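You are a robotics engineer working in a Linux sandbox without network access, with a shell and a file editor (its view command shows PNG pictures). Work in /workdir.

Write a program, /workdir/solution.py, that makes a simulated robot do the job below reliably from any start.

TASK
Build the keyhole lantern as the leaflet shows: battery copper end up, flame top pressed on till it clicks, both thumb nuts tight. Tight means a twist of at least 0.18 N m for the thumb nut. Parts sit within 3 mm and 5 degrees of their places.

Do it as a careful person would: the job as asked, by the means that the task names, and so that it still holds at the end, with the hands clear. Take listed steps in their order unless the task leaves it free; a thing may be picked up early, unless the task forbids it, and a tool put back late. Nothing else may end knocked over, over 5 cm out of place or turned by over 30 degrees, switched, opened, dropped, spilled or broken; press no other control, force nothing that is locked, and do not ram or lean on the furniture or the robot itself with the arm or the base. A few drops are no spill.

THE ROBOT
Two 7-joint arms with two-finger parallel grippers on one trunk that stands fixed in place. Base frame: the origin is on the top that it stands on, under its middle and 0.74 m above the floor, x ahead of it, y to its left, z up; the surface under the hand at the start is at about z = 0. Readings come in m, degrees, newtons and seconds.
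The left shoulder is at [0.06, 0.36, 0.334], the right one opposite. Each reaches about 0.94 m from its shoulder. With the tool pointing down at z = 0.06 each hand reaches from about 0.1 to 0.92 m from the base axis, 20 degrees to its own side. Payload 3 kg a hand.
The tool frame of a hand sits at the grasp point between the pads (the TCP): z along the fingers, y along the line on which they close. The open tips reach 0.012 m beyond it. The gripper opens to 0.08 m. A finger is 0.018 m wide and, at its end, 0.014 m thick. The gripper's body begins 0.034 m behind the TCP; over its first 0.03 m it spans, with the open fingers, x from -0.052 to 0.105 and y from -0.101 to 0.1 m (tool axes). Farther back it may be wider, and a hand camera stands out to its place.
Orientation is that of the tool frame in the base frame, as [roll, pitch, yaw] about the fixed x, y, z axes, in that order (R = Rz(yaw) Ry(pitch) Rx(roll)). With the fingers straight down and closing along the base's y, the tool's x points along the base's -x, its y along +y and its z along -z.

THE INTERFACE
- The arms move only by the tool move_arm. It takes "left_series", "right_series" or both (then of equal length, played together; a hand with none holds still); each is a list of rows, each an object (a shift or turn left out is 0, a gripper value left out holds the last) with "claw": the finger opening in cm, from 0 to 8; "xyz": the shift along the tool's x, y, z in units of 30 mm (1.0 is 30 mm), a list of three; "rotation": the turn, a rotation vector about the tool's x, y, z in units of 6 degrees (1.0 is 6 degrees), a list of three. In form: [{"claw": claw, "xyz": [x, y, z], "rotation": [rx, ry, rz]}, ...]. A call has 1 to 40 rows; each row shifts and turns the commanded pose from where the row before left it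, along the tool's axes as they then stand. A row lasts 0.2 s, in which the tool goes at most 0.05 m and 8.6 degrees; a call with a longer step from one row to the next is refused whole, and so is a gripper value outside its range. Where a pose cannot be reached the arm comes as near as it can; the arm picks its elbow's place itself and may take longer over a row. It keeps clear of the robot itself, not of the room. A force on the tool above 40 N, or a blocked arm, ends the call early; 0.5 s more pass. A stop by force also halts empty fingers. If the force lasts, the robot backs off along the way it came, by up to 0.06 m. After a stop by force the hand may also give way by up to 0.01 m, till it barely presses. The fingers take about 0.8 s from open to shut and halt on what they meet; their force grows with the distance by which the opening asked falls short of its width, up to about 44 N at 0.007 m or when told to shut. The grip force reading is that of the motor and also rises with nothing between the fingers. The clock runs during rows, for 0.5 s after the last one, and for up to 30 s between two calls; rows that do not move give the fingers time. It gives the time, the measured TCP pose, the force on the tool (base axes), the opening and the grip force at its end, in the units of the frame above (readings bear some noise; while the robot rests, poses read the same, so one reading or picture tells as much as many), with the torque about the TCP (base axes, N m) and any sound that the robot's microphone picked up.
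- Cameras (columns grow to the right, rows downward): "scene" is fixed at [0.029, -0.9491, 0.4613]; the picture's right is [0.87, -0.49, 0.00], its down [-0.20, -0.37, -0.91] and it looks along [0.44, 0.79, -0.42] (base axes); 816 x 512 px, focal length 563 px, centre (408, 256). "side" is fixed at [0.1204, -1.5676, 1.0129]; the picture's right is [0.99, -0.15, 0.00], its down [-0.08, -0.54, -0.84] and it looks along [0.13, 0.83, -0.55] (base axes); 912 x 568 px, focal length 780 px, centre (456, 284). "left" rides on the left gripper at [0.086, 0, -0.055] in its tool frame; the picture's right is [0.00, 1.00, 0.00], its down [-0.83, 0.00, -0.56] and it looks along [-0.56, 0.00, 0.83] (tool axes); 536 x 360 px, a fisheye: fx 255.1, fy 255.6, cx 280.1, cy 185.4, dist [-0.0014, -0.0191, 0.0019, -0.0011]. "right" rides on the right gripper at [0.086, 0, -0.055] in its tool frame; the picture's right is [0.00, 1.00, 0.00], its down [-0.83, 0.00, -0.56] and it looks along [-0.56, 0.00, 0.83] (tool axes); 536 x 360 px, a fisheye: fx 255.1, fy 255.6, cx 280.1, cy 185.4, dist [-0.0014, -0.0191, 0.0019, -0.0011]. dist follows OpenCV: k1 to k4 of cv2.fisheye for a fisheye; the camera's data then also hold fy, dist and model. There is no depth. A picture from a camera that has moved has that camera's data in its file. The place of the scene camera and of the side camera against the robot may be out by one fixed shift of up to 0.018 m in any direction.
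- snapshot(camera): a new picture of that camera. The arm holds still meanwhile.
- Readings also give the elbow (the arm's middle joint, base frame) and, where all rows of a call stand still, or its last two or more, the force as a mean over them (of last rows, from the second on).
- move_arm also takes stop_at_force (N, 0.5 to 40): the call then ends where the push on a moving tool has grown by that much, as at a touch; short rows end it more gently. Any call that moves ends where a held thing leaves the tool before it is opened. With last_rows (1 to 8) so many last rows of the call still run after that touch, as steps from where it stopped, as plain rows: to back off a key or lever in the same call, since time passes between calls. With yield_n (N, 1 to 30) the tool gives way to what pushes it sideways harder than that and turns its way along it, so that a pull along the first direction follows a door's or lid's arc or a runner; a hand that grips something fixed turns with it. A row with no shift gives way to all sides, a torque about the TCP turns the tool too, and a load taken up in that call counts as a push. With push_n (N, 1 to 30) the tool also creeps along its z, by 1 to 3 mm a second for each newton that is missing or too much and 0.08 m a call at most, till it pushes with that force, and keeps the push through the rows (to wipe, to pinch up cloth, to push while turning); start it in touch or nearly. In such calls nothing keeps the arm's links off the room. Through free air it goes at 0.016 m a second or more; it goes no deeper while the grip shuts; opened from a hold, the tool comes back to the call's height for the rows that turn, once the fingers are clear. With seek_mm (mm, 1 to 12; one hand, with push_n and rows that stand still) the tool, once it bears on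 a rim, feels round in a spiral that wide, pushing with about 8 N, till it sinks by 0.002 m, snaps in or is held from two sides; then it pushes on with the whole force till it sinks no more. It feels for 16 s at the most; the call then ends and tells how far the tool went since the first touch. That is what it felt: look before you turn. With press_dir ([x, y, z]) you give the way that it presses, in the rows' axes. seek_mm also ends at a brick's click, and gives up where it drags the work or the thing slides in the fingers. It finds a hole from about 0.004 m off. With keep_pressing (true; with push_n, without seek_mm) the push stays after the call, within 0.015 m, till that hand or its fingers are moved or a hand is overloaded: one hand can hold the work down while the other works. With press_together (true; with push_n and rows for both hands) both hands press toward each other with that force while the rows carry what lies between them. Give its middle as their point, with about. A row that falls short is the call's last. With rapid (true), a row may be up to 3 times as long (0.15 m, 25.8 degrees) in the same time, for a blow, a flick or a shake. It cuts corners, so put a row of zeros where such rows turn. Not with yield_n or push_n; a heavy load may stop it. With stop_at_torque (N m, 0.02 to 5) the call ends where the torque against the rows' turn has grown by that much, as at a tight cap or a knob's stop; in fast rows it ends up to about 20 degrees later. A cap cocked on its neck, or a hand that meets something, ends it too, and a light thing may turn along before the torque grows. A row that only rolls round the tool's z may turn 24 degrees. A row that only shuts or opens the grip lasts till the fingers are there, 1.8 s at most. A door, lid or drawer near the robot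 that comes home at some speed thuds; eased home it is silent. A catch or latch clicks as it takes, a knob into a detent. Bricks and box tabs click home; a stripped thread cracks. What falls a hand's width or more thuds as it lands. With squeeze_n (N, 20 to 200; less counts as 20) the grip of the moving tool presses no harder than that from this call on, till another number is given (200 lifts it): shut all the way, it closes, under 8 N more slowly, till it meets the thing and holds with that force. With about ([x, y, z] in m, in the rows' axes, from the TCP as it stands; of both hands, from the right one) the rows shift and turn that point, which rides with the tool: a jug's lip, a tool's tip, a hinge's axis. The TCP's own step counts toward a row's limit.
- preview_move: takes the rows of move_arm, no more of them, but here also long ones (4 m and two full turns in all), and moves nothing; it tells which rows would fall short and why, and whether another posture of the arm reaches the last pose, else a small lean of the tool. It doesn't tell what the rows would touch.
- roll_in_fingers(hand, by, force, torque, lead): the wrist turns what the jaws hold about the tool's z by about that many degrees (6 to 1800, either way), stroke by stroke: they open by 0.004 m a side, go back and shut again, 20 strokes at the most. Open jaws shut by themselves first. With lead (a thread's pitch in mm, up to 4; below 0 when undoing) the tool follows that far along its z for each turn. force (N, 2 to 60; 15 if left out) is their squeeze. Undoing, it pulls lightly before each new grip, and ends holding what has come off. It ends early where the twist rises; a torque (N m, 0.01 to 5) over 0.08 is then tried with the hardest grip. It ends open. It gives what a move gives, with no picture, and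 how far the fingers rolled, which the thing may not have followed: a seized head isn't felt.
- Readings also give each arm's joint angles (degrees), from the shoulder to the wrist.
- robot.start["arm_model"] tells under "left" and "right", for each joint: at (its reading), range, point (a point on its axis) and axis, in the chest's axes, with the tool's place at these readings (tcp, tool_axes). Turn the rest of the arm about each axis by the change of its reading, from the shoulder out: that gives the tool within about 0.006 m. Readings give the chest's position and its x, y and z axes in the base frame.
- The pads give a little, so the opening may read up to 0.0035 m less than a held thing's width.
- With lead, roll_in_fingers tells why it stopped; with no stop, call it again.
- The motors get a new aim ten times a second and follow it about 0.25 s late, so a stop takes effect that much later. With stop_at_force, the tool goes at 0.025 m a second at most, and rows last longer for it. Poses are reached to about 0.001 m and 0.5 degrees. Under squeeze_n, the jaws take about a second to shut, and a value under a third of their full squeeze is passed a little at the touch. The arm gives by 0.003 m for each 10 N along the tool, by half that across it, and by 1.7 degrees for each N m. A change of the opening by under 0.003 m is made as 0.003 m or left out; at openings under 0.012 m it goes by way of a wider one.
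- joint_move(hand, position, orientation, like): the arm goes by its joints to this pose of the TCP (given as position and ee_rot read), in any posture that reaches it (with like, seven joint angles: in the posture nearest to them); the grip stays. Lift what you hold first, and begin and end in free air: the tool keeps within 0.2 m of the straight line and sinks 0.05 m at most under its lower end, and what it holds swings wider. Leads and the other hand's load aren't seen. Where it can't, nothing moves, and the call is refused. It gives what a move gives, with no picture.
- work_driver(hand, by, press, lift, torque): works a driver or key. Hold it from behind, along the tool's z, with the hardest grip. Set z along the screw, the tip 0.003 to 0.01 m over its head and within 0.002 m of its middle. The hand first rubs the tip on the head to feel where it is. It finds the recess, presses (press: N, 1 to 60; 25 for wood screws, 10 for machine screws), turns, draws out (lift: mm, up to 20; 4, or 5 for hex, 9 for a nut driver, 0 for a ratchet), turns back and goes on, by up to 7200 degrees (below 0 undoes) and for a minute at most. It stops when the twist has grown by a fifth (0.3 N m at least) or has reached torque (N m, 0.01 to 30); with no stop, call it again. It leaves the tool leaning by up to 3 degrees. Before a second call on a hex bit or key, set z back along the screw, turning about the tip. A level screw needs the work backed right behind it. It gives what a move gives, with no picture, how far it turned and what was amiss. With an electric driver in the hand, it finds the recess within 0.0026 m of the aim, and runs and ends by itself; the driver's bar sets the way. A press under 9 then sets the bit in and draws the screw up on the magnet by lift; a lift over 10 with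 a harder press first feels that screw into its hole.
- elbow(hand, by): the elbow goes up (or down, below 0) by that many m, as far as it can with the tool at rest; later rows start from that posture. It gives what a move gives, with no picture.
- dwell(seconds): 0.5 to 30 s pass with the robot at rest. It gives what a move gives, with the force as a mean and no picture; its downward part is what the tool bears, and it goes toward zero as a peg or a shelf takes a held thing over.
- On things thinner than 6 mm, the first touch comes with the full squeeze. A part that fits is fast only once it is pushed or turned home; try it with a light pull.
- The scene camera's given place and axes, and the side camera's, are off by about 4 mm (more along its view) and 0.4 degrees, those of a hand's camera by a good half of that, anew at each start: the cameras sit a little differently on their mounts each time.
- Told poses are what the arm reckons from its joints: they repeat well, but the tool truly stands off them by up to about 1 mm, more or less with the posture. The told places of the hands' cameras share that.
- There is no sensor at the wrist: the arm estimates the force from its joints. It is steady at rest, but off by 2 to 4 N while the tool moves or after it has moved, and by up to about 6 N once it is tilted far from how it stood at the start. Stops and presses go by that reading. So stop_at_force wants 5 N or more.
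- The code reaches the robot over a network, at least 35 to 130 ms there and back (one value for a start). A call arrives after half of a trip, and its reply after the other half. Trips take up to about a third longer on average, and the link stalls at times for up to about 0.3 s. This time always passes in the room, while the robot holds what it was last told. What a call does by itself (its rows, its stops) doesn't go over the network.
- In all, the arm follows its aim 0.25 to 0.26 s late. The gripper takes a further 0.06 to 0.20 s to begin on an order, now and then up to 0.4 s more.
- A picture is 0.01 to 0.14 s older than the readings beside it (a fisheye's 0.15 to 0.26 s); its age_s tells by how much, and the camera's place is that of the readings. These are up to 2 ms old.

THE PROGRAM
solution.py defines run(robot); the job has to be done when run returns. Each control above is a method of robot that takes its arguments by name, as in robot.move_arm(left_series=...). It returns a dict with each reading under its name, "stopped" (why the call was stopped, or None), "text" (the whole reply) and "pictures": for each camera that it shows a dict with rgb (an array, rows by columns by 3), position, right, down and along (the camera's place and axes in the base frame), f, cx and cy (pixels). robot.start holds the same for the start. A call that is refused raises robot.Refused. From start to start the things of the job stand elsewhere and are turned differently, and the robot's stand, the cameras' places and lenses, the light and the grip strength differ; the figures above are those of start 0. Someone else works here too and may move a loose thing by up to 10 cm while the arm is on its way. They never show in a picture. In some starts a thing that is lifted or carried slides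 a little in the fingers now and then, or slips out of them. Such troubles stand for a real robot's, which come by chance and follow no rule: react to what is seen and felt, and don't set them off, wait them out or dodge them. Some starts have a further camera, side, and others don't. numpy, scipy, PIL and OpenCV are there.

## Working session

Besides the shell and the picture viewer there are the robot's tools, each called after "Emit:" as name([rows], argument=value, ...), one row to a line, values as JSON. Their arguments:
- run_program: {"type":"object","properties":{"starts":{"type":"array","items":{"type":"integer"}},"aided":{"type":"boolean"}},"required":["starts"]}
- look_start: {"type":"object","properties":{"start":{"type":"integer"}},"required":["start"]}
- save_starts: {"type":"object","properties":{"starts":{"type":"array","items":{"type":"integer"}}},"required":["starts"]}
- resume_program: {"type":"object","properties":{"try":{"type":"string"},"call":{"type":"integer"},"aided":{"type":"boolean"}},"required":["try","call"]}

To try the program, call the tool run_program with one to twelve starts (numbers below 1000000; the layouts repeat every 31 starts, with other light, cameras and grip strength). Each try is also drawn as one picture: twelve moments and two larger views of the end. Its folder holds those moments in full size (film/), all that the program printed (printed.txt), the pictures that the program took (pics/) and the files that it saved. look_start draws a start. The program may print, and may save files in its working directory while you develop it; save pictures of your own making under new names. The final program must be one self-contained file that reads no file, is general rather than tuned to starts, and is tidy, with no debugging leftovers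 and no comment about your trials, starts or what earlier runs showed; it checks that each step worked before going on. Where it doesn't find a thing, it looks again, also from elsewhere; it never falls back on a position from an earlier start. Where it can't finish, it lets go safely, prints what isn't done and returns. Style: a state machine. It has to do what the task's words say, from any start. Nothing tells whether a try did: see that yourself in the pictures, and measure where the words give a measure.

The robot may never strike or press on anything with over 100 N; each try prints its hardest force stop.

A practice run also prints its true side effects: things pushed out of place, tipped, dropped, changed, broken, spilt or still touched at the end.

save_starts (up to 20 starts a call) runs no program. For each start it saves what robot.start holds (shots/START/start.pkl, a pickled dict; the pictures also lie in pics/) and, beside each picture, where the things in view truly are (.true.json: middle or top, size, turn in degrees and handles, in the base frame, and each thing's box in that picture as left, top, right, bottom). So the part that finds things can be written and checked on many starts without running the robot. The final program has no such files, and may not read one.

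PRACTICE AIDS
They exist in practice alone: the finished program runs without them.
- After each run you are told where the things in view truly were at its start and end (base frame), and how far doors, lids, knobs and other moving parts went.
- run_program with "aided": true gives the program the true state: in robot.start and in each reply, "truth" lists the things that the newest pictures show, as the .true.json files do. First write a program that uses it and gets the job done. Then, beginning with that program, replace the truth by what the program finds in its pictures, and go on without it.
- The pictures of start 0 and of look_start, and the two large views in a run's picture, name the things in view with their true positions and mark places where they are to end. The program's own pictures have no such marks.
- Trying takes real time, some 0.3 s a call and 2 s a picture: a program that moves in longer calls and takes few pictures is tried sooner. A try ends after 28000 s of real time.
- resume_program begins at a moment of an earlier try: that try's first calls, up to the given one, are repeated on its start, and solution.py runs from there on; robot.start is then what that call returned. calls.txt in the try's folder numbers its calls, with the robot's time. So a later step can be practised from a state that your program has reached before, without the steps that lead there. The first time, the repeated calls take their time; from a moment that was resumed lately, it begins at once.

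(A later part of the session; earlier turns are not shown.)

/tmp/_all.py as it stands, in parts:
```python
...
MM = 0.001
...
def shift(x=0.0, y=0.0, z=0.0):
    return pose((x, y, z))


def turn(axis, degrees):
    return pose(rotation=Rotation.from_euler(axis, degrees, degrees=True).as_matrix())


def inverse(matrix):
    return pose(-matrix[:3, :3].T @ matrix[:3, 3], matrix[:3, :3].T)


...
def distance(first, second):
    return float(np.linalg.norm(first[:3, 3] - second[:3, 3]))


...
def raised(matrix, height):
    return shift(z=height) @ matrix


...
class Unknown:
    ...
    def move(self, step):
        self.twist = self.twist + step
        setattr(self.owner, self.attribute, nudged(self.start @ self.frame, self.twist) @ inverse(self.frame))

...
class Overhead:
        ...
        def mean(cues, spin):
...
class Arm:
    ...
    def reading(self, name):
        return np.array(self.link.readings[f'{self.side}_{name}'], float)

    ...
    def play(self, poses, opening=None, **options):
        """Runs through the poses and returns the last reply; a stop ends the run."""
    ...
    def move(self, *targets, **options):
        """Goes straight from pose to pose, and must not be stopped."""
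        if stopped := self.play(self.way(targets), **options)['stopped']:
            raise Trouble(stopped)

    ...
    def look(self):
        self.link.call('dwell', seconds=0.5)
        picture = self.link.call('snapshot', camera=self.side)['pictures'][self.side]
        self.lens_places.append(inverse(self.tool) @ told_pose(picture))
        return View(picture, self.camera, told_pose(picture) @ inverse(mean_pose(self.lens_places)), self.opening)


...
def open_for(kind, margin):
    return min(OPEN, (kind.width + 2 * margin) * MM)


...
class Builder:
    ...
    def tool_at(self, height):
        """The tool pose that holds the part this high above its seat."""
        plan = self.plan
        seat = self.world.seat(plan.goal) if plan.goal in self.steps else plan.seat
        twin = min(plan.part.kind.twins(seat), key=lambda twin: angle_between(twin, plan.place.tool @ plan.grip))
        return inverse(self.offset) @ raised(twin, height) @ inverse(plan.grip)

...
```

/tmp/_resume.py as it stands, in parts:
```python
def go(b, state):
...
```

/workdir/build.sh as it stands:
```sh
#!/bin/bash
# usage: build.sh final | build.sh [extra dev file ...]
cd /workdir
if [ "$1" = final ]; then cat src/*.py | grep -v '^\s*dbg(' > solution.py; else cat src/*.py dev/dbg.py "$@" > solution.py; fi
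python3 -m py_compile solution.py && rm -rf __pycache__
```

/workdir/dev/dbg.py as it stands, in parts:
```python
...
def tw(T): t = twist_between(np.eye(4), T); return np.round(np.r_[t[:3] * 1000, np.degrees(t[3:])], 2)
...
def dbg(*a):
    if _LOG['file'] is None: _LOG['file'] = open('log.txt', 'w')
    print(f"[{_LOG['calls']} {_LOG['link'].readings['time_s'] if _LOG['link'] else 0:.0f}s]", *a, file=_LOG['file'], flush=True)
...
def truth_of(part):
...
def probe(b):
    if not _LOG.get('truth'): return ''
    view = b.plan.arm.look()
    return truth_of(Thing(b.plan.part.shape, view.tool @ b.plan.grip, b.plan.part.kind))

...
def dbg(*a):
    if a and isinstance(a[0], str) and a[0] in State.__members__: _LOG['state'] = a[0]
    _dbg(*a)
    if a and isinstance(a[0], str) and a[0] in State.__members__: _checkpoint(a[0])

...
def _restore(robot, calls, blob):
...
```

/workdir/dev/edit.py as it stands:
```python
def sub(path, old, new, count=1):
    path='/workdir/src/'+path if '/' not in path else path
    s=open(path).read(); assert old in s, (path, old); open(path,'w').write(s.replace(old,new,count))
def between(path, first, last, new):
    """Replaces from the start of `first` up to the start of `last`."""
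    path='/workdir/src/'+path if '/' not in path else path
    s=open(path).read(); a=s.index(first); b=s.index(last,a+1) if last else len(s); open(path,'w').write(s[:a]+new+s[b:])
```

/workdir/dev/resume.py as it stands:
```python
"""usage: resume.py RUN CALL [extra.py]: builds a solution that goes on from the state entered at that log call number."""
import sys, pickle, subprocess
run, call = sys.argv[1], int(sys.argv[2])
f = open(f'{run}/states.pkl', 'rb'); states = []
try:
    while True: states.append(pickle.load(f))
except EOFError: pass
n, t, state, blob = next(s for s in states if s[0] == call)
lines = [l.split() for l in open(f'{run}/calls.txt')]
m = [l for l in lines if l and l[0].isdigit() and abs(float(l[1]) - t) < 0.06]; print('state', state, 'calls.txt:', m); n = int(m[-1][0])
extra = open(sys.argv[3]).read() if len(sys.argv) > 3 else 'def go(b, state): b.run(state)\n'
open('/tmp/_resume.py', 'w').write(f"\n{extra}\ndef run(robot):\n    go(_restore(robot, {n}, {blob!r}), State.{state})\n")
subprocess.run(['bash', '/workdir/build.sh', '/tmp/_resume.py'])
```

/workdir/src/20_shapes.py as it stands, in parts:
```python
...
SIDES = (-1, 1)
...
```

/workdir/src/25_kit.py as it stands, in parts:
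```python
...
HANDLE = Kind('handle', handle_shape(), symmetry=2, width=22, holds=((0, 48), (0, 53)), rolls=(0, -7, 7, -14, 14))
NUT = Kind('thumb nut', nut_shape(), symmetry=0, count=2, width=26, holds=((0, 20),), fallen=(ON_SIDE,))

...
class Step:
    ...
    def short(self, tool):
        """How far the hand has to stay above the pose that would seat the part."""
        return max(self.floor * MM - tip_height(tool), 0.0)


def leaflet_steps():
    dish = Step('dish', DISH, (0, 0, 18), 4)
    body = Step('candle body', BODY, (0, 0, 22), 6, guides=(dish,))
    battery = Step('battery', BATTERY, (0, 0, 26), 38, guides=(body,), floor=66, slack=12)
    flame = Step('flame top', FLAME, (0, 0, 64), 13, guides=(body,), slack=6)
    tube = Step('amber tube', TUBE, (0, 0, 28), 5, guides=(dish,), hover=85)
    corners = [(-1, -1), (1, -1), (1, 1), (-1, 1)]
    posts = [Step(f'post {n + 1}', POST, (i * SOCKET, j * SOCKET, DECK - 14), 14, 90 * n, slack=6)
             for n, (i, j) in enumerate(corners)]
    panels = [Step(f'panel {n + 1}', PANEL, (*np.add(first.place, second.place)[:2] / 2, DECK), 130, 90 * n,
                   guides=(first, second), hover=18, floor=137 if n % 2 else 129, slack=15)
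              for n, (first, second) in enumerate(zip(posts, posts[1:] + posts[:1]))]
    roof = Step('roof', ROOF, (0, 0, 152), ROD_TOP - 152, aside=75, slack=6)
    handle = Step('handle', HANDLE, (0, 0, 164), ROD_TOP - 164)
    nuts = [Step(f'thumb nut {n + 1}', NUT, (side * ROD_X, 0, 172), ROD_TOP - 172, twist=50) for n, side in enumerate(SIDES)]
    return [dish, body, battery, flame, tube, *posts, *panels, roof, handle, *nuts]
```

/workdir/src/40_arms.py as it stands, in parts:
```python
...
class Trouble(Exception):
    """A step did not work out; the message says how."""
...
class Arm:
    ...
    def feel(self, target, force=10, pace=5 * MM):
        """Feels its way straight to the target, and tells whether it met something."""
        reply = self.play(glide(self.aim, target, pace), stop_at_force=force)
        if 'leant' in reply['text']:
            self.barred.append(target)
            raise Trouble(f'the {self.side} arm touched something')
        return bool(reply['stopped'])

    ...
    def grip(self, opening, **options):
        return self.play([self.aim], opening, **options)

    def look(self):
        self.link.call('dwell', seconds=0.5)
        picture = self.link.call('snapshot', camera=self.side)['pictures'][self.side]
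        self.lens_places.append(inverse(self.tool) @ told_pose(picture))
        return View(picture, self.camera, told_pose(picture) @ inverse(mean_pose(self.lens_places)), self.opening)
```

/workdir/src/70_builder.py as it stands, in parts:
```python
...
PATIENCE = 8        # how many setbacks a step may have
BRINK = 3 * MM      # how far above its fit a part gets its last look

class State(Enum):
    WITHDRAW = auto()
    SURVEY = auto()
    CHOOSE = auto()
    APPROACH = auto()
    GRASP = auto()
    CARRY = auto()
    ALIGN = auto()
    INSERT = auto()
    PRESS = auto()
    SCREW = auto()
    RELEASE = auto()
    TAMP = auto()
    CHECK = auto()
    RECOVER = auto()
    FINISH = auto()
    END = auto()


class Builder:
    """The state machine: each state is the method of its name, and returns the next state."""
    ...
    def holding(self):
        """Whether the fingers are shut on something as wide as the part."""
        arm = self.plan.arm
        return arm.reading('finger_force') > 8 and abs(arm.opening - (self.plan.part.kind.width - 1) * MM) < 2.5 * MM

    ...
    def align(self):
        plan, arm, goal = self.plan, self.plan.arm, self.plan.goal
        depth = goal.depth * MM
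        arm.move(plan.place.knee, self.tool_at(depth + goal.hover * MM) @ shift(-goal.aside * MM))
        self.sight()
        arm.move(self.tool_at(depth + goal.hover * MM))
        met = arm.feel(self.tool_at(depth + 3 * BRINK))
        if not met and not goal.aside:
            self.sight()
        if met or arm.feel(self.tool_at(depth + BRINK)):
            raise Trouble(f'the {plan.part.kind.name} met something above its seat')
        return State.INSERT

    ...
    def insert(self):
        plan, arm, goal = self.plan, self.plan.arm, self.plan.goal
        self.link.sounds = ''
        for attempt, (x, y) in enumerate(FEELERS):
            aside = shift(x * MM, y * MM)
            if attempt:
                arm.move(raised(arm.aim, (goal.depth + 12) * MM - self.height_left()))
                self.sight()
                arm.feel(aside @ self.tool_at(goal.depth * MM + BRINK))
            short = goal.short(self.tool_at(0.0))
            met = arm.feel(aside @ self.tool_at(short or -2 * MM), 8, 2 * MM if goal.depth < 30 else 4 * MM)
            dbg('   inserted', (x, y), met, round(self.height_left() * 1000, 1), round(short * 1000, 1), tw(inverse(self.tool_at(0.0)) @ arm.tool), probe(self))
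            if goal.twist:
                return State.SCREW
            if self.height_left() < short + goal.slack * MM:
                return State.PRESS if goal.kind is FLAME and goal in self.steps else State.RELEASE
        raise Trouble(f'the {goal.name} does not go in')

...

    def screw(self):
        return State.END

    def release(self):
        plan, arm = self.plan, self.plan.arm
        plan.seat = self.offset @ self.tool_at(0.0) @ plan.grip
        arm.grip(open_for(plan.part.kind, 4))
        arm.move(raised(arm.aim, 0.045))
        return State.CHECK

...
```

Emit:
resume_program(try="026_start4", call=98, aided=true)

```text
start 4: the program crashed; ended at 224 s after 41 calls; force stops 0; side effects: none; picture: runs/027_start4/film.png
truly, at the start (base frame, m): grooved post middle [0.405, 0.455, 0.084], turned -94.0 degrees; lantern panel middle [0.372, 0.318, 0.072], turned -94.0 degrees; grooved post middle [0.484, 0.449, 0.084], turned -94.0 degrees; lantern panel middle [0.414, 0.315, 0.072], turned -94.0 degrees; grooved post middle [0.4, 0.395, 0.084], turned -94.0 degrees; lantern panel middle [0.456, 0.312, 0.072], turned -94.0 degrees; grooved post middle [0.48, 0.39, 0.084], turned -94.0 degrees; lantern panel middle [0.498, 0.309, 0.072], turned -94.0 degrees; candle dish middle [0.295, -0.322, 0.008], turned -25.0 degrees; candle body middle [0.105, 0.072, 0.021], turned -135.0 degrees; battery middle [0.323, -0.074, 0.025], turned 57.0 degrees; amber tube middle [0.134, -0.08, 0.049], turned -20.0 degrees; lantern roof middle [0.429, -0.163, 0.015], turned -99.0 degrees; lantern handle middle [0.451, 0.097, 0.027], turned -92.0 degrees; flame top middle [0.38, -0.3, 0.02], turned -95.0 degrees; thumb nut middle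 [0.208, -0.082, 0.009], turned 52.0 degrees
truly, at the end (base frame, m): grooved post middle [0.405, 0.455, 0.084], turned -94.0 degrees; lantern panel middle [0.372, 0.318, 0.072], turned -94.0 degrees; grooved post middle [0.484, 0.449, 0.084], turned -94.0 degrees; lantern panel middle [0.414, 0.315, 0.072], turned -94.0 degrees; grooved post middle [0.4, 0.395, 0.084], turned -94.0 degrees; lantern panel middle [0.456, 0.312, 0.072], turned -94.0 degrees; grooved post middle [0.48, 0.39, 0.084], turned -94.0 degrees; lantern panel middle [0.498, 0.309, 0.072], turned -94.0 degrees; candle dish middle [0.295, -0.322, 0.008], turned -25.0 degrees; candle body middle [0.105, 0.072, 0.021], turned -135.0 degrees; battery middle [0.323, -0.074, 0.025], turned 57.0 degrees; amber tube middle [0.134, -0.08, 0.049], turned -20.0 degrees; lantern roof middle [0.429, -0.163, 0.015], turned -99.0 degrees; lantern handle middle [0.451, 0.097, 0.027], turned -92.0 degrees; flame top middle [0.38, -0.3, 0.02], turned -95.0 degrees; thumb nut middle [0.313, -0.003, 0.181], turned -149.0 degrees
^^^^^^^^^^^^^^^^^^^^^^^^^^^^^^^^^^^^^^^^^^^^^^^^^^^^^^^^^^^^^^^^^^^^^^^^^^^^^^^^^^^^^^^^^^^^^^^^^^^^^^^^^^^^^^^^^^^^^^^^^^^^^^^^^^^^^^^^^^^^^^^^^^^^^^^^^^^^^^^^^^^^^^^^^^^^^^^^^^^^^^^^^^^^^^^^^^^^^^^^^^^^^^^^^^^^^^^^^^^^^^^^^^^^^^^^^^^^^^^^^^^^^^^^^^^^^^^^^^^^^^^^^^^^^^^^^^^^^^^^^^^^^^^^^^^^^^^^^^^^^^^^^^^^^^^^^^^^^^^^^^^^^^^^^^^^^^^^^^^^^^^^^^^^^^^^^^^^^^^^^^^^^^^^^^^^^^^^^^^^^^^^^^^^^^^^^^^^^^^^^^^^^^^^^^^^^^^^^^^^^^^^^^^^^^^^^^^^^^^^^^^^^^^^^^^^^^^^^^^^^^^^^^^^^^^^^^^^^^^^^^^^^^^^^^^^^^^^^^^^^^^^^^^^^^^^^^^^^^^^^^^^^^^^^^^^^^^^^^^^^^^^^^^^^^^^^^^^^^^^^^^^^^^^^^^^^^^^^^^^^^^^^^^^^^^^^^^^^^^^^^^^^^^^^^^^^^^^^^^^^^^^^^^^^^^^^^^^^^^^^^^^^^^^^^^^^^^^^^^^^^^^^^^^^^^^^^^^^^^^^^^^^^^^^^^^^^^^^^^^^^^^^^^^^^^^^^^^^^^^^^^^^^^^^^^^^^^^^^^^^^^^^^^^^^^^^^^^^^^^^^^^^^^^^^^^^^^^^^^^^^^^^^^^^^^^^^^^^^^^^^^^^^^^^^^^^^^^^^^^^^^^^^^^^^^^^^^^^^^^^^^^^^^^^^^^^^^^^^^^^^^^^^^^^^^^^^^^^^^^^^^^^^^^^^^^^^^^^^^^^^^^^^^^^^^^^^^^^^^^^^^^^^^^^^^^^^^^^^^^^^^^^^^^^^^^^^^^^^^^^^^^^^^^^^^^^^^^^^^^^^^^^^^^^^^^^^^^^^^^^^^^^^^^^^^^^^^^^^^^^^^^^^^^^^^^^^^^^^^^^^^^^^^^^^^^^^^^^^^^^^^^^^^^^^^^^^^^^^^^^^^^^^^^^^^^^^^^^^^^^^^^^^^^^^^^^^^^^^^^^^^^^^^^^^^^^^^^^^^^^^^^^^^^^^^^^^^^^^^^^^^^^^^^^^^^^^^^^^^^^^^^^^^^^^^^^^^^^^^^^^^^^^^^^^^^^^^^^^^^^^^^^^^^^^^^^^^^^^^^^^^^^^^^^^^^^^^^^^^^^^^^^^^^^^^^^^^^^^^^^^^^^^^^^^^^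^^^^^^^^^^^^^^^^^^^^^^^^^^^^^^^^^^^^^^^^^^^^^^^^^^^^^^^^^^^^^^^^^^^^^^^^^^^^^^^^^^^^^^^^^^^^^^^^^^^^^^^^^^^^^^^^^^^^^^^^^^^^^^^^^^^^^^^^^^^^^^^^^^^^^^^^^^^^^^^^^^^^^^^^^^^^^^^^^^^^^^^^^^^^^^^^^^^^^^^^^^^^^^^^^^^^^^^^^^^^^^^^^^^^^^^^^^^^^^^^^^^^^^^^^^^^^^^^^^^^^^^^^^^^^^^^^^^^^^^^^^^^^^^^^^^^^^^^^^^^^^^^^^^^^^^^^^^^^^^^^^^^^^^^^^^^^^^^^^^^^^^^^^^^^^^^^^^^^^^^^^^^^^^^^^^^^^^^^^^^^^^^^^^^^^^^^^^^^^^^^^^^^^^^^^^^^^^^^^^^^^^^^^^^^^^^^^^^^^^^^^^^^^^^^^^^^^^^^^^^^^^^^^^^^^^^^^^^^^^^^^^^^^^^^^^^^^^^^^^^^^^^^^^^^^^^^^^^^^^^^^^^^^^^^^^^^^^^^^^^^^^^^^^^^^^^^^^^^^^^^^^^^^^^^^^^^^^^^^^^^^^^^^^^^^^^^^^^^
  File "solution.py", line 2004, in go
    r = arm.play([arm.aim] + poses, 0.0, stop_at_torque=0.5)
  File "solution.py", line 1238, in play
    reply = self.link.call('move_arm', **{f'{self.side}_series': rows}, **options)
  File "solution.py", line 1958, in _flushed
    return _call2(self, control, **kw)
  File "solution.py", line 1908, in _counted
    reply = _call(self, control, **kw); _LOG['calls'] += 1
  File "solution.py", line 1186, in call
    raise Refusal(f'{control} was refused: {refusal}') from None
<run_path>.Refusal: move_arm was refused: row 2 steps farther than a row can; nothing moved
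```

```bash
cd /workdir && python3 - <<'EOF'
exec(open('/workdir/dev/edit.py').read())
sub('dev/resume.py',"""\\ndef run(robot):\\n    go(_restore(robot, {n}, {blob!r}), State""","""\\n_BLOB = {blob!r}\\ndef run(robot):\\n    go(_restore(robot, {n}, _BLOB), State""")
EOF
head -12 runs/027_start4/printed.txt | cut -c1-200; tail -3 runs/027_start4/log.txt | cut -c1-250
```

```text
set left 5.9 yaw -43 [-3.9 -1.1  2.7] 0.17  -232.3 tilt 0 z [0.178, 0.195] None 
0 left 5.8 yaw -143 [-0.7 -1.6  4.1] 0.06  27.7 tilt 0 z [0.178, 0.195]  
1 left 4.5 yaw -143 [-0.2 -1.9  3.2] 0.04  -72.3 tilt 0 z [0.177, 0.194]  
5 left 2.1 yaw -143 [-1.5 -0.8  0.7] 0.05  -113.3 tilt 0 z [0.176, 0.193]  
10 left -0.8 yaw -143 [ 0.1 -1.3  0. ] -0.04  -254.3 tilt 0 z [0.175, 0.192]  
15 left -2.9 yaw -143 [0.7 0.9 0.2] 0.07  -35.3 tilt 0 z [0.173, 0.19]  
Traceback (most recent call last):
  File "solution.py", line 2010, in runtail: cannot open 'runs/027_start4/log.txt' for reading: No such file or directory
```

```bash
cd /workdir && cat > /tmp/x.py <<'EOF'
def go(b, state):
    b.steps[:] = b.steps[-2:-1]
    arm = b.plan.arm; part = b.plan.part
    def say(t, r=None):
        part.pose = b.plan.seat
        print(t, tw(inverse(b.tool_at(0)) @ arm.tool)[[0,1,2,5]].round(1), arm.reading('ft_force'), arm.reading('ft_torque')[2], truth_of(part).split('yaw')[-1], r and (r['stopped'] or '')[:100], r and r.get('heard') or '')
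    arm.look()
    h = 5.0
    def at(a): return b.tool_at(h*MM) @ turn('z', a)
    def roll(a, opening, **k):
        n = int(abs(a) / 21) + 1
        return arm.play([arm.aim @ turn('z', a * i / n) for i in range(n + 1)], opening, **k)
    roll(-50, None); arm.move(at(-50)); say('set')
    for k in range(26):
        t0 = arm.reading('ft_torque')[2]
        r = roll(100, 0.0, stop_at_torque=0.4 if k < 24 else 1.5)
        if k in (0, 1, 2, 10) or k > 18 or r['stopped']: say(f'{k} {t0}', r)
        roll(-50 - tw(inverse(b.tool_at(0)) @ arm.tool)[5], 0.031)
        h = max(h - 0.28, 0)
        if distance(arm.tool, at(-50)) > 0.8 * MM:
            arm.aim = arm.tool; arm.move(at(-50))
    arm.look(); arm.look()
EOF
python3 dev/resume.py runs/026_start4 98 /tmp/x.py
```

```text
state INSERT calls.txt: [['98', '146.7', 's', 'move_arm']]
```

Emit:
resume_program(try="026_start4", call=98, aided=true)

```text
start 4: the program ran to its end; ended at 266 s after 67 calls; force stops 0; side effects: none; picture: runs/028_start4/film.png
truly, at the start (base frame, m): grooved post middle [0.405, 0.455, 0.084], turned -94.0 degrees; lantern panel middle [0.372, 0.318, 0.072], turned -94.0 degrees; grooved post middle [0.484, 0.449, 0.084], turned -94.0 degrees; lantern panel middle [0.414, 0.315, 0.072], turned -94.0 degrees; grooved post middle [0.4, 0.395, 0.084], turned -94.0 degrees; lantern panel middle [0.456, 0.312, 0.072], turned -94.0 degrees; grooved post middle [0.48, 0.39, 0.084], turned -94.0 degrees; lantern panel middle [0.498, 0.309, 0.072], turned -94.0 degrees; candle dish middle [0.295, -0.322, 0.008], turned -25.0 degrees; candle body middle [0.105, 0.072, 0.021], turned -135.0 degrees; battery middle [0.323, -0.074, 0.025], turned 57.0 degrees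; amber tube middle [0.134, -0.08, 0.049], turned -20.0 degrees; lantern roof middle [0.429, -0.163, 0.015], turned -99.0 degrees; lantern handle middle [0.451, 0.097, 0.027], turned -92.0 degrees; flame top middle [0.38, -0.3, 0.02], turned -95.0 degrees; thumb nut middle [0.208, -0.082, 0.009], turned 52.0 degrees
truly, at the end (base frame, m): grooved post middle [0.405, 0.455, 0.084], turned -94.0 degrees; lantern panel middle [0.372, 0.318, 0.072], turned -94.0 degrees; grooved post middle [0.484, 0.449, 0.084], turned -94.0 degrees; lantern panel middle [0.414, 0.315, 0.072], turned -94.0 degrees; grooved post middle [0.4, 0.395, 0.084], turned -94.0 degrees; lantern panel middle [0.456, 0.312, 0.072], turned -94.0 degrees; grooved post middle [0.48, 0.39, 0.084], turned -94.0 degrees; lantern panel middle [0.498, 0.309, 0.072], turned -94.0 degrees; candle dish middle [0.295, -0.322, 0.008], turned -25.0 degrees; candle body middle [0.105, 0.072, 0.021], turned -135.0 degrees; battery middle [0.323, -0.074, 0.025], turned 57.0 degrees; amber tube middle [0.134, -0.08, 0.049], turned -20.0 degrees; lantern roof middle [0.429, -0.163, 0.015], turned -99.0 degrees; lantern handle middle [0.451, 0.097, 0.027], turned -92.0 degrees; flame top middle [0.38, -0.3, 0.02], turned -95.0 degrees; thumb nut middle [0.312, -0.003, 0.18], turned -147.0 degrees
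set [ -0.2   0.4  -5.9 -50.1] [-1.7 -0.6  2.7] 0.1  -233.3 tilt 0 z [0.178, 0.195] None 
0 0.1 [-0.2 -0.4 -5.8 50.1] [0.4 0.9 1.3] 0.07  26.7 tilt 0 z [0.178, 0.195]  
1 0.12 [-0.1  0.  -4.5 50. ] [ 1.  -0.4  1.2] 0.03  -73.3 tilt 0 z [0.177, 0.195]  
2 0.0 [-0.1  0.2 -3.9 49.9] [ 0.2 -1.5  0.3] 0.08  -173.3 tilt 0 z [0.177, 0.194]  
10 -0.02 [ 0.1 -0.3 -2.  49.9] [-0.7  0.1 -0.2] -0.08  -256.3 tilt 0 z [0.175, 0.192]  
19 0.04 [ 0.6  0.3  0.6 49.8] [-1.2 -4.5  1.5] 0.07  -76.3 tilt 0 z [0.172, 0.189]  
20 0.06 [ 0.2 -0.1  0.3 50.2] [-1.   0.8 -0.1] 0.06  -176.3 tilt 0 z [0.172, 0.189]  
21 0.17 [ 0.   0.4  0.4 49. ] [ 0.1 -1.   1. ] 0.47  -234.3 tilt 0 z [0.172, 0.189]  
22 -0.09 [  0.6   0.   -0.2 -47.4] [-0.6 -1.8  0.7] -0.15  -218.3 tilt 0 z [0.172, 0.189] stopped in row 3 (right hand): the torque grew by the amount asked; the commanded pose is now the me 
23 0.2 [ 0.9  0.4  0.1 16.3] [ 1.7 -1.1  1.3] -0.03  -221.3 tilt 0 z [0.172, 0.189] stopped in row 6 (right hand): the torque grew by the amount asked; the commanded pose is now the me 
24 -0.06 [ 0.   0.2  0.1 49.8] [-0.8 -1.3  1. ] 0.49  -234.3 tilt 0 z [0.172, 0.189]  
25 0.02 [ 0.   0.2 -0.  50.1] [-0.2 -0.5 -0.9] 0.36  -234.3 tilt 0 z [0.172, 0.189]
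```

```bash
cd /workdir; cat > /tmp/e5.py <<'EOF'
exec(open('/workdir/dev/edit.py').read())
sub('25_kit.py',"width=26, holds=((0, 20),)","width=26, holds=((0, 15),)")
sub('25_kit.py',"ROD_TOP - 172, twist=50) for n, side in enumerate(SIDES)]","ROD_TOP - 172, floor=178, twist=50)\n            for n, side in enumerate(SIDES)]")
sub('40_arms.py',"    def look(self):",'''    def roll(self, degrees, opening, **options):
        """Sets the fingers, and then turns the hand about them."""
        angles = np.linspace(0, degrees, 2 + int(abs(degrees) / 21))
        if stopped := self.play([self.aim @ turn('z', angle) for angle in angles], opening, **options)['stopped']:
            raise Trouble(stopped)

    def look(self):''')
sub('70_builder.py',"""            if goal.twist:
                return State.SCREW
""","")
sub('70_builder.py',"""above its seat')
        return State.INSERT""","""above its seat')
        return State.ENGAGE if goal.twist else State.INSERT""")
sub('70_builder.py',"    SCREW = auto()\n","    ENGAGE = auto()\n    SCREW = auto()\n")
between('70_builder.py',"    def screw(self):","    def release(",'''    def engage(self):
        """Sets the nut lightly on the tip of its rod."""
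        plan, arm = self.plan, self.plan.arm
        arm.feel(self.tool_at((plan.goal.depth - 1.2) * MM), 12, 0.7 * MM)
        dbg('   engaged', tw(inverse(self.tool_at(0.0)) @ arm.tool), arm.reading('ft_force'), probe(self))
        arm.roll(-plan.goal.twist, 0)
        return State.SCREW

    def screw(self):
        """Turns the nut stroke by stroke, till it stands fast against the twist that the fingers can give."""
        plan, arm, goal = self.plan, self.plan.arm, self.plan.goal
        stroke, twists = 2 * goal.twist, []
        for left in np.arange(goal.depth, -goal.depth, -PITCH * stroke / 360):
            arm.roll(stroke, 0, squeeze_n=NUT_SQUEEZE)
            if not self.holding():
                raise Trouble(f'the {goal.name} has left its rod')
            twists.append(arm.reading('ft_torque')[2])
            if left < 1 and np.mean(twists[-4:]) - np.median(twists[:16]) > TIGHT:
                dbg('   tight', np.round(twists, 2), probe(self))
                return State.RELEASE
            arm.roll(-stroke, open_for(NUT, 2.5), squeeze_n=200)
            target = self.tool_at(max((left - 1) * MM, goal.short(self.tool_at(0.0)))) @ turn('z', -goal.twist)
            if distance(arm.tool, target) > 0.8 * MM:
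                arm.aim = arm.tool
                arm.move(target)
        dbg('   loose', np.round(twists, 2), probe(self))
        raise Trouble(f'the {goal.name} does not get tight')

''')
sub('70_builder.py',"        arm.grip(open_for(plan.part.kind, 4))\n        arm.move(raised(arm.aim, 0.045))","        arm.grip(open_for(plan.part.kind, 4), squeeze_n=200)\n        arm.move(raised(arm.aim, 0.045))")
sub('70_builder.py',"BRINK = 3 * MM ","PITCH = 1.0         # millimetres that a nut goes down in one turn\nTIGHT = 0.18        # N m\nNUT_SQUEEZE = 36    # N; the pads slip on the nut before its thread can come to harm\nBRINK = 3 * MM ")
EOF
python3 /tmp/e5.py; cat > dev/x_nuts.py <<'EOF'
def run(robot):
    b = Builder(robot); b.steps[:] = b.steps[-2:]
    engage = Builder.engage; errs = [1.7, -1.7, 0, 0, 0, 0, 0, 0, 0, 0]
    def off(self):
        e = errs.pop(0); dbg('   error', e)
        self.offset = shift(*self.plan.arm.aim[:3, 0] * e * MM) @ self.offset
        self.plan.arm.move(self.tool_at(10 * MM)); return engage(self)
    Builder.engage = off
    b.run()
EOF
bash build.sh dev/x_nuts.py
```

```text
(no output)
```

Emit:
run_program(starts=[3,7], aided=true)

```text
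start 3: the program ran to its end; ended at 949 s after 617 calls; force stops 0; side effects: none; picture: runs/029_start3/film.png
truly, at the start (base frame, m): grooved post middle [0.502, 0.475, 0.084], turned -109.0 degrees; lantern panel middle [0.434, 0.351, 0.072], turned -109.0 degrees; grooved post middle [0.577, 0.449, 0.084], turned -109.0 degrees; lantern panel middle [0.474, 0.338, 0.072], turned -109.0 degrees; grooved post middle [0.482, 0.418, 0.084], turned -109.0 degrees; lantern panel middle [0.513, 0.324, 0.072], turned -109.0 degrees; grooved post middle [0.557, 0.392, 0.084], turned -109.0 degrees; lantern panel middle [0.553, 0.31, 0.072], turned -109.0 degrees; candle dish middle [0.198, -0.032, 0.008], turned -20.0 degrees; candle body middle [0.082, -0.153, 0.021], turned -150.0 degrees; battery middle [0.245, -0.214, 0.025], turned -159.0 degrees; amber tube middle [0.123, -0.245, 0.049], turned 26.0 degrees; lantern roof middle [0.377, -0.102, 0.015], turned -114.0 degrees; lantern handle middle [0.252, 0.179, 0.027], turned 76.0 degrees; flame top middle [0.472, 0.042, 0.02], turned 64.0 degrees; thumb nut middle [0.164, 0.094, 0.009], turned -153.0 degrees
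truly, at the end (base frame, m): grooved post middle [0.502, 0.475, 0.084], turned -109.0 degrees; lantern panel middle [0.434, 0.351, 0.072], turned -109.0 degrees; grooved post middle [0.577, 0.449, 0.084], turned -109.0 degrees; lantern panel middle [0.474, 0.338, 0.072], turned -109.0 degrees; grooved post middle [0.482, 0.418, 0.084], turned -109.0 degrees; lantern panel middle [0.513, 0.324, 0.072], turned -109.0 degrees; grooved post middle [0.557, 0.392, 0.084], turned -109.0 degrees; lantern panel middle [0.553, 0.31, 0.072], turned -109.0 degrees; candle dish middle [0.198, -0.032, 0.008], turned -20.0 degrees; candle body middle [0.082, -0.153, 0.021], turned -150.0 degrees; battery middle [0.245, -0.214, 0.025], turned -159.0 degrees; amber tube middle [0.123, -0.245, 0.049], turned 26.0 degrees; lantern roof middle [0.377, -0.102, 0.015], turned -114.0 degrees; lantern handle middle [0.252, 0.179, 0.027], turned 76.0 degrees; flame top middle [0.472, 0.042, 0.02], turned 64.0 degrees; thumb nut middle [0.322, 0.059, 0.18], turned -17.0 degrees
screw: the thumb nut 2 does not get tight
choose: no way found to bring the thumb nut 2
choose: no way found to bring the thumb nut 2
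choose: no way found to bring the thumb nut 2
choose: no way found to bring the thumb nut 2
choose: no way found to bring the thumb nut 2
choose: no way found to bring the thumb nut 2
choose: no way found to bring the thumb nut 2
Not done: thumb nut 2

start 7: the program ran to its end; ended at 965 s after 692 calls; force stops 0; side effects: ln nut1 is still touched; picture: runs/029_start7/film.png
truly, at the start (base frame, m): grooved post middle [0.437, 0.512, 0.084], turned -98.0 degrees; lantern panel middle [0.395, 0.378, 0.072], turned -98.0 degrees; grooved post middle [0.516, 0.501, 0.084], turned -98.0 degrees; lantern panel middle [0.436, 0.372, 0.072], turned -98.0 degrees; grooved post middle [0.429, 0.453, 0.084], turned -98.0 degrees; lantern panel middle [0.478, 0.366, 0.072], turned -98.0 degrees; grooved post middle [0.508, 0.442, 0.084], turned -98.0 degrees; lantern panel middle [0.52, 0.36, 0.072], turned -98.0 degrees; candle dish middle [0.178, 0.039, 0.008], turned 168.0 degrees; candle body middle [0.221, -0.254, 0.021], turned -97.0 degrees; battery middle [0.46, -0.207, 0.025], turned 158.0 degrees; amber tube middle [0.287, -0.028, 0.049], turned -102.0 degrees; lantern roof middle [0.456, -0.073, 0.015], turned -96.0 degrees; lantern handle middle [0.491, 0.165, 0.027], turned -121.0 degrees; flame top middle [0.108, -0.034, 0.02], turned 176.0 degrees; thumb nut middle [0.3, -0.158, 0.009], turned -149.0 degrees
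truly, at the end (base frame, m): grooved post middle [0.437, 0.512, 0.084], turned -98.0 degrees; lantern panel middle [0.395, 0.378, 0.072], turned -98.0 degrees; grooved post middle [0.516, 0.501, 0.084], turned -98.0 degrees; lantern panel middle [0.436, 0.372, 0.072], turned -98.0 degrees; grooved post middle [0.429, 0.453, 0.084], turned -98.0 degrees; lantern panel middle [0.478, 0.366, 0.072], turned -98.0 degrees; grooved post middle [0.508, 0.442, 0.084], turned -98.0 degrees; lantern panel middle [0.52, 0.36, 0.072], turned -98.0 degrees; candle dish middle [0.178, 0.039, 0.008], turned 168.0 degrees; candle body middle [0.221, -0.254, 0.021], turned -97.0 degrees; battery middle [0.46, -0.207, 0.025], turned 158.0 degrees; amber tube middle [0.287, -0.028, 0.049], turned -102.0 degrees; lantern roof middle [0.456, -0.073, 0.015], turned -96.0 degrees; lantern handle middle [0.491, 0.165, 0.027], turned -121.0 degrees; flame top middle [0.108, -0.034, 0.02], turned 176.0 degrees; thumb nut middle [0.334, 0.071, 0.18], turned -160.0 degrees
screw: the thumb nut 1 does not get tight
align: the thumb nut met something above its seat
align: the thumb nut met something above its seat
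align: the thumb nut met something above its seat
align: the thumb nut met something above its seat
approach: the thumb nut is not where it was
approach: the thumb nut is not where it was
align: the thumb nut met something above its seat
align: the thumb nut met something above its seat
align: the thumb nut met something above its seat
align: the thumb nut met something above its seat
align: the thumb nut met something above its seat
Not done: thumb nut 1, thumb nut 2
```

```bash
cd /workdir && wc -l src/*.py dev/*.py && cat build.sh
```

```text
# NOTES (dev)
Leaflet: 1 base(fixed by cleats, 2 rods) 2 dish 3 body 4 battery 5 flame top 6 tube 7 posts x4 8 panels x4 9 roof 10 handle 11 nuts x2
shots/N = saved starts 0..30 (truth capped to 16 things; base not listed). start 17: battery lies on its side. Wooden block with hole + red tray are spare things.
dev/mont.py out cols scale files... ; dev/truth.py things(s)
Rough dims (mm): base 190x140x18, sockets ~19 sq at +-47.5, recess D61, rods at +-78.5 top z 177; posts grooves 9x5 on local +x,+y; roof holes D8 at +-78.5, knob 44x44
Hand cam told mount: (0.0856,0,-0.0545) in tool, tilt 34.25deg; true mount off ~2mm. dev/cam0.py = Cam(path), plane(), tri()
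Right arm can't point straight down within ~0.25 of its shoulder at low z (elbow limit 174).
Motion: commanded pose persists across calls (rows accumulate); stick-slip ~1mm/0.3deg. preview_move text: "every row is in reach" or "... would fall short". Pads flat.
Hand (tool frame): pad z +12..-7, x+-9, y w/2..w/2+14.5; finger root z -24..-34 y to w/2+26; body z -34..-112 x+-20..30 y+-102; box x -52..-30 z -47..-83 y+-15; camera x74..112 z-50..-85; link7 r45 z<-110, pilot along y to 90; link6 lowest 156 above TCP; link5 on +axis6 side
Stand at origin: r50 z0-50, plate x -120..85 y+-28 z 95..120, pole slants to -x.
Code: src/*.py concatenated by build.sh into solution.py
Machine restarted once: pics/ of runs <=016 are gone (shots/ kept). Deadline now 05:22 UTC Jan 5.
SLIP seen (run 017 start 6): post slid 4.7 mm down during carry. dev/edit.py: sub(), between(). dev/looks.py: load_looks(run), crop, refit.
[ctx4] dev/resume.py RUN LOGCALL [extra.py with go(b,state)] builds a resumed solution from states.pkl; log call numbers now exclude previews
Base is NOT fixed: cleats hold it sideways only (a finger on a rod tilts it). Run 020: panel interlocked with a finger pad once (cause unknown; not in replay). Slip-out seen: post fell back in its slot on lift.
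resume replays are open-loop and diverge over long runs. Nut swivels in the fingers so its mouth follows the rod tip (tilt = err/12mm).
Nut: rests on rod at z178 (lead-in from ~181), engages on turning, pitch 1.0. roll_in_fingers uses 120deg strokes. Torque reading off by +-0.2 Nm.
Nut: 6 turns to seat (172) even on a bare rod; fingers slip at 0.42 Nm with grip 41 N, no crack. stop_at_torque UNSCREWS by its overshoot: don't use. Hand sinks ~0.25 mm per grip call -> trim.
   280 src/10_geometry.py
   164 src/20_shapes.py
    85 src/25_kit.py
   280 src/30_vision.py
    86 src/35_search.py
   177 src/38_world.py
   217 src/40_arms.py
   261 src/60_planning.py
   378 src/70_builder.py
    34 dev/base_lib.py
    46 dev/cam0.py
    94 dev/dbg.py
     7 dev/edit.py
    65 dev/lib.py
    70 dev/looks.py
    33 dev/measure.py
    17 dev/mont.py
    82 dev/old_shapes.py
     6 dev/pics.py
    13 dev/resume.py
    22 dev/t_dims.py
    44 dev/t_finger.py
     7 dev/t_held.py
    32 dev/t_plan.py
     8 dev/t_stock.py
     7 dev/truth.py
    13 dev/world.py
    52 dev/x_inspect.py
     4 dev/x_lean.py
     9 dev/x_nuts.py
    22 dev/x_prev.py
    27 dev/x_survey.py
    26 dev/x_trim.py
  2668 total
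#!/bin/bash
# usage: build.sh final | build.sh [extra dev file ...]
cd /workdir
if [ "$1" = final ]; then cat src/*.py | grep -v '^\s*dbg(' > solution.py; else cat src/*.py dev/dbg.py "$@" > solution.py; fi
python3 -m py_compile solution.py && rm -rf __pycache__
```

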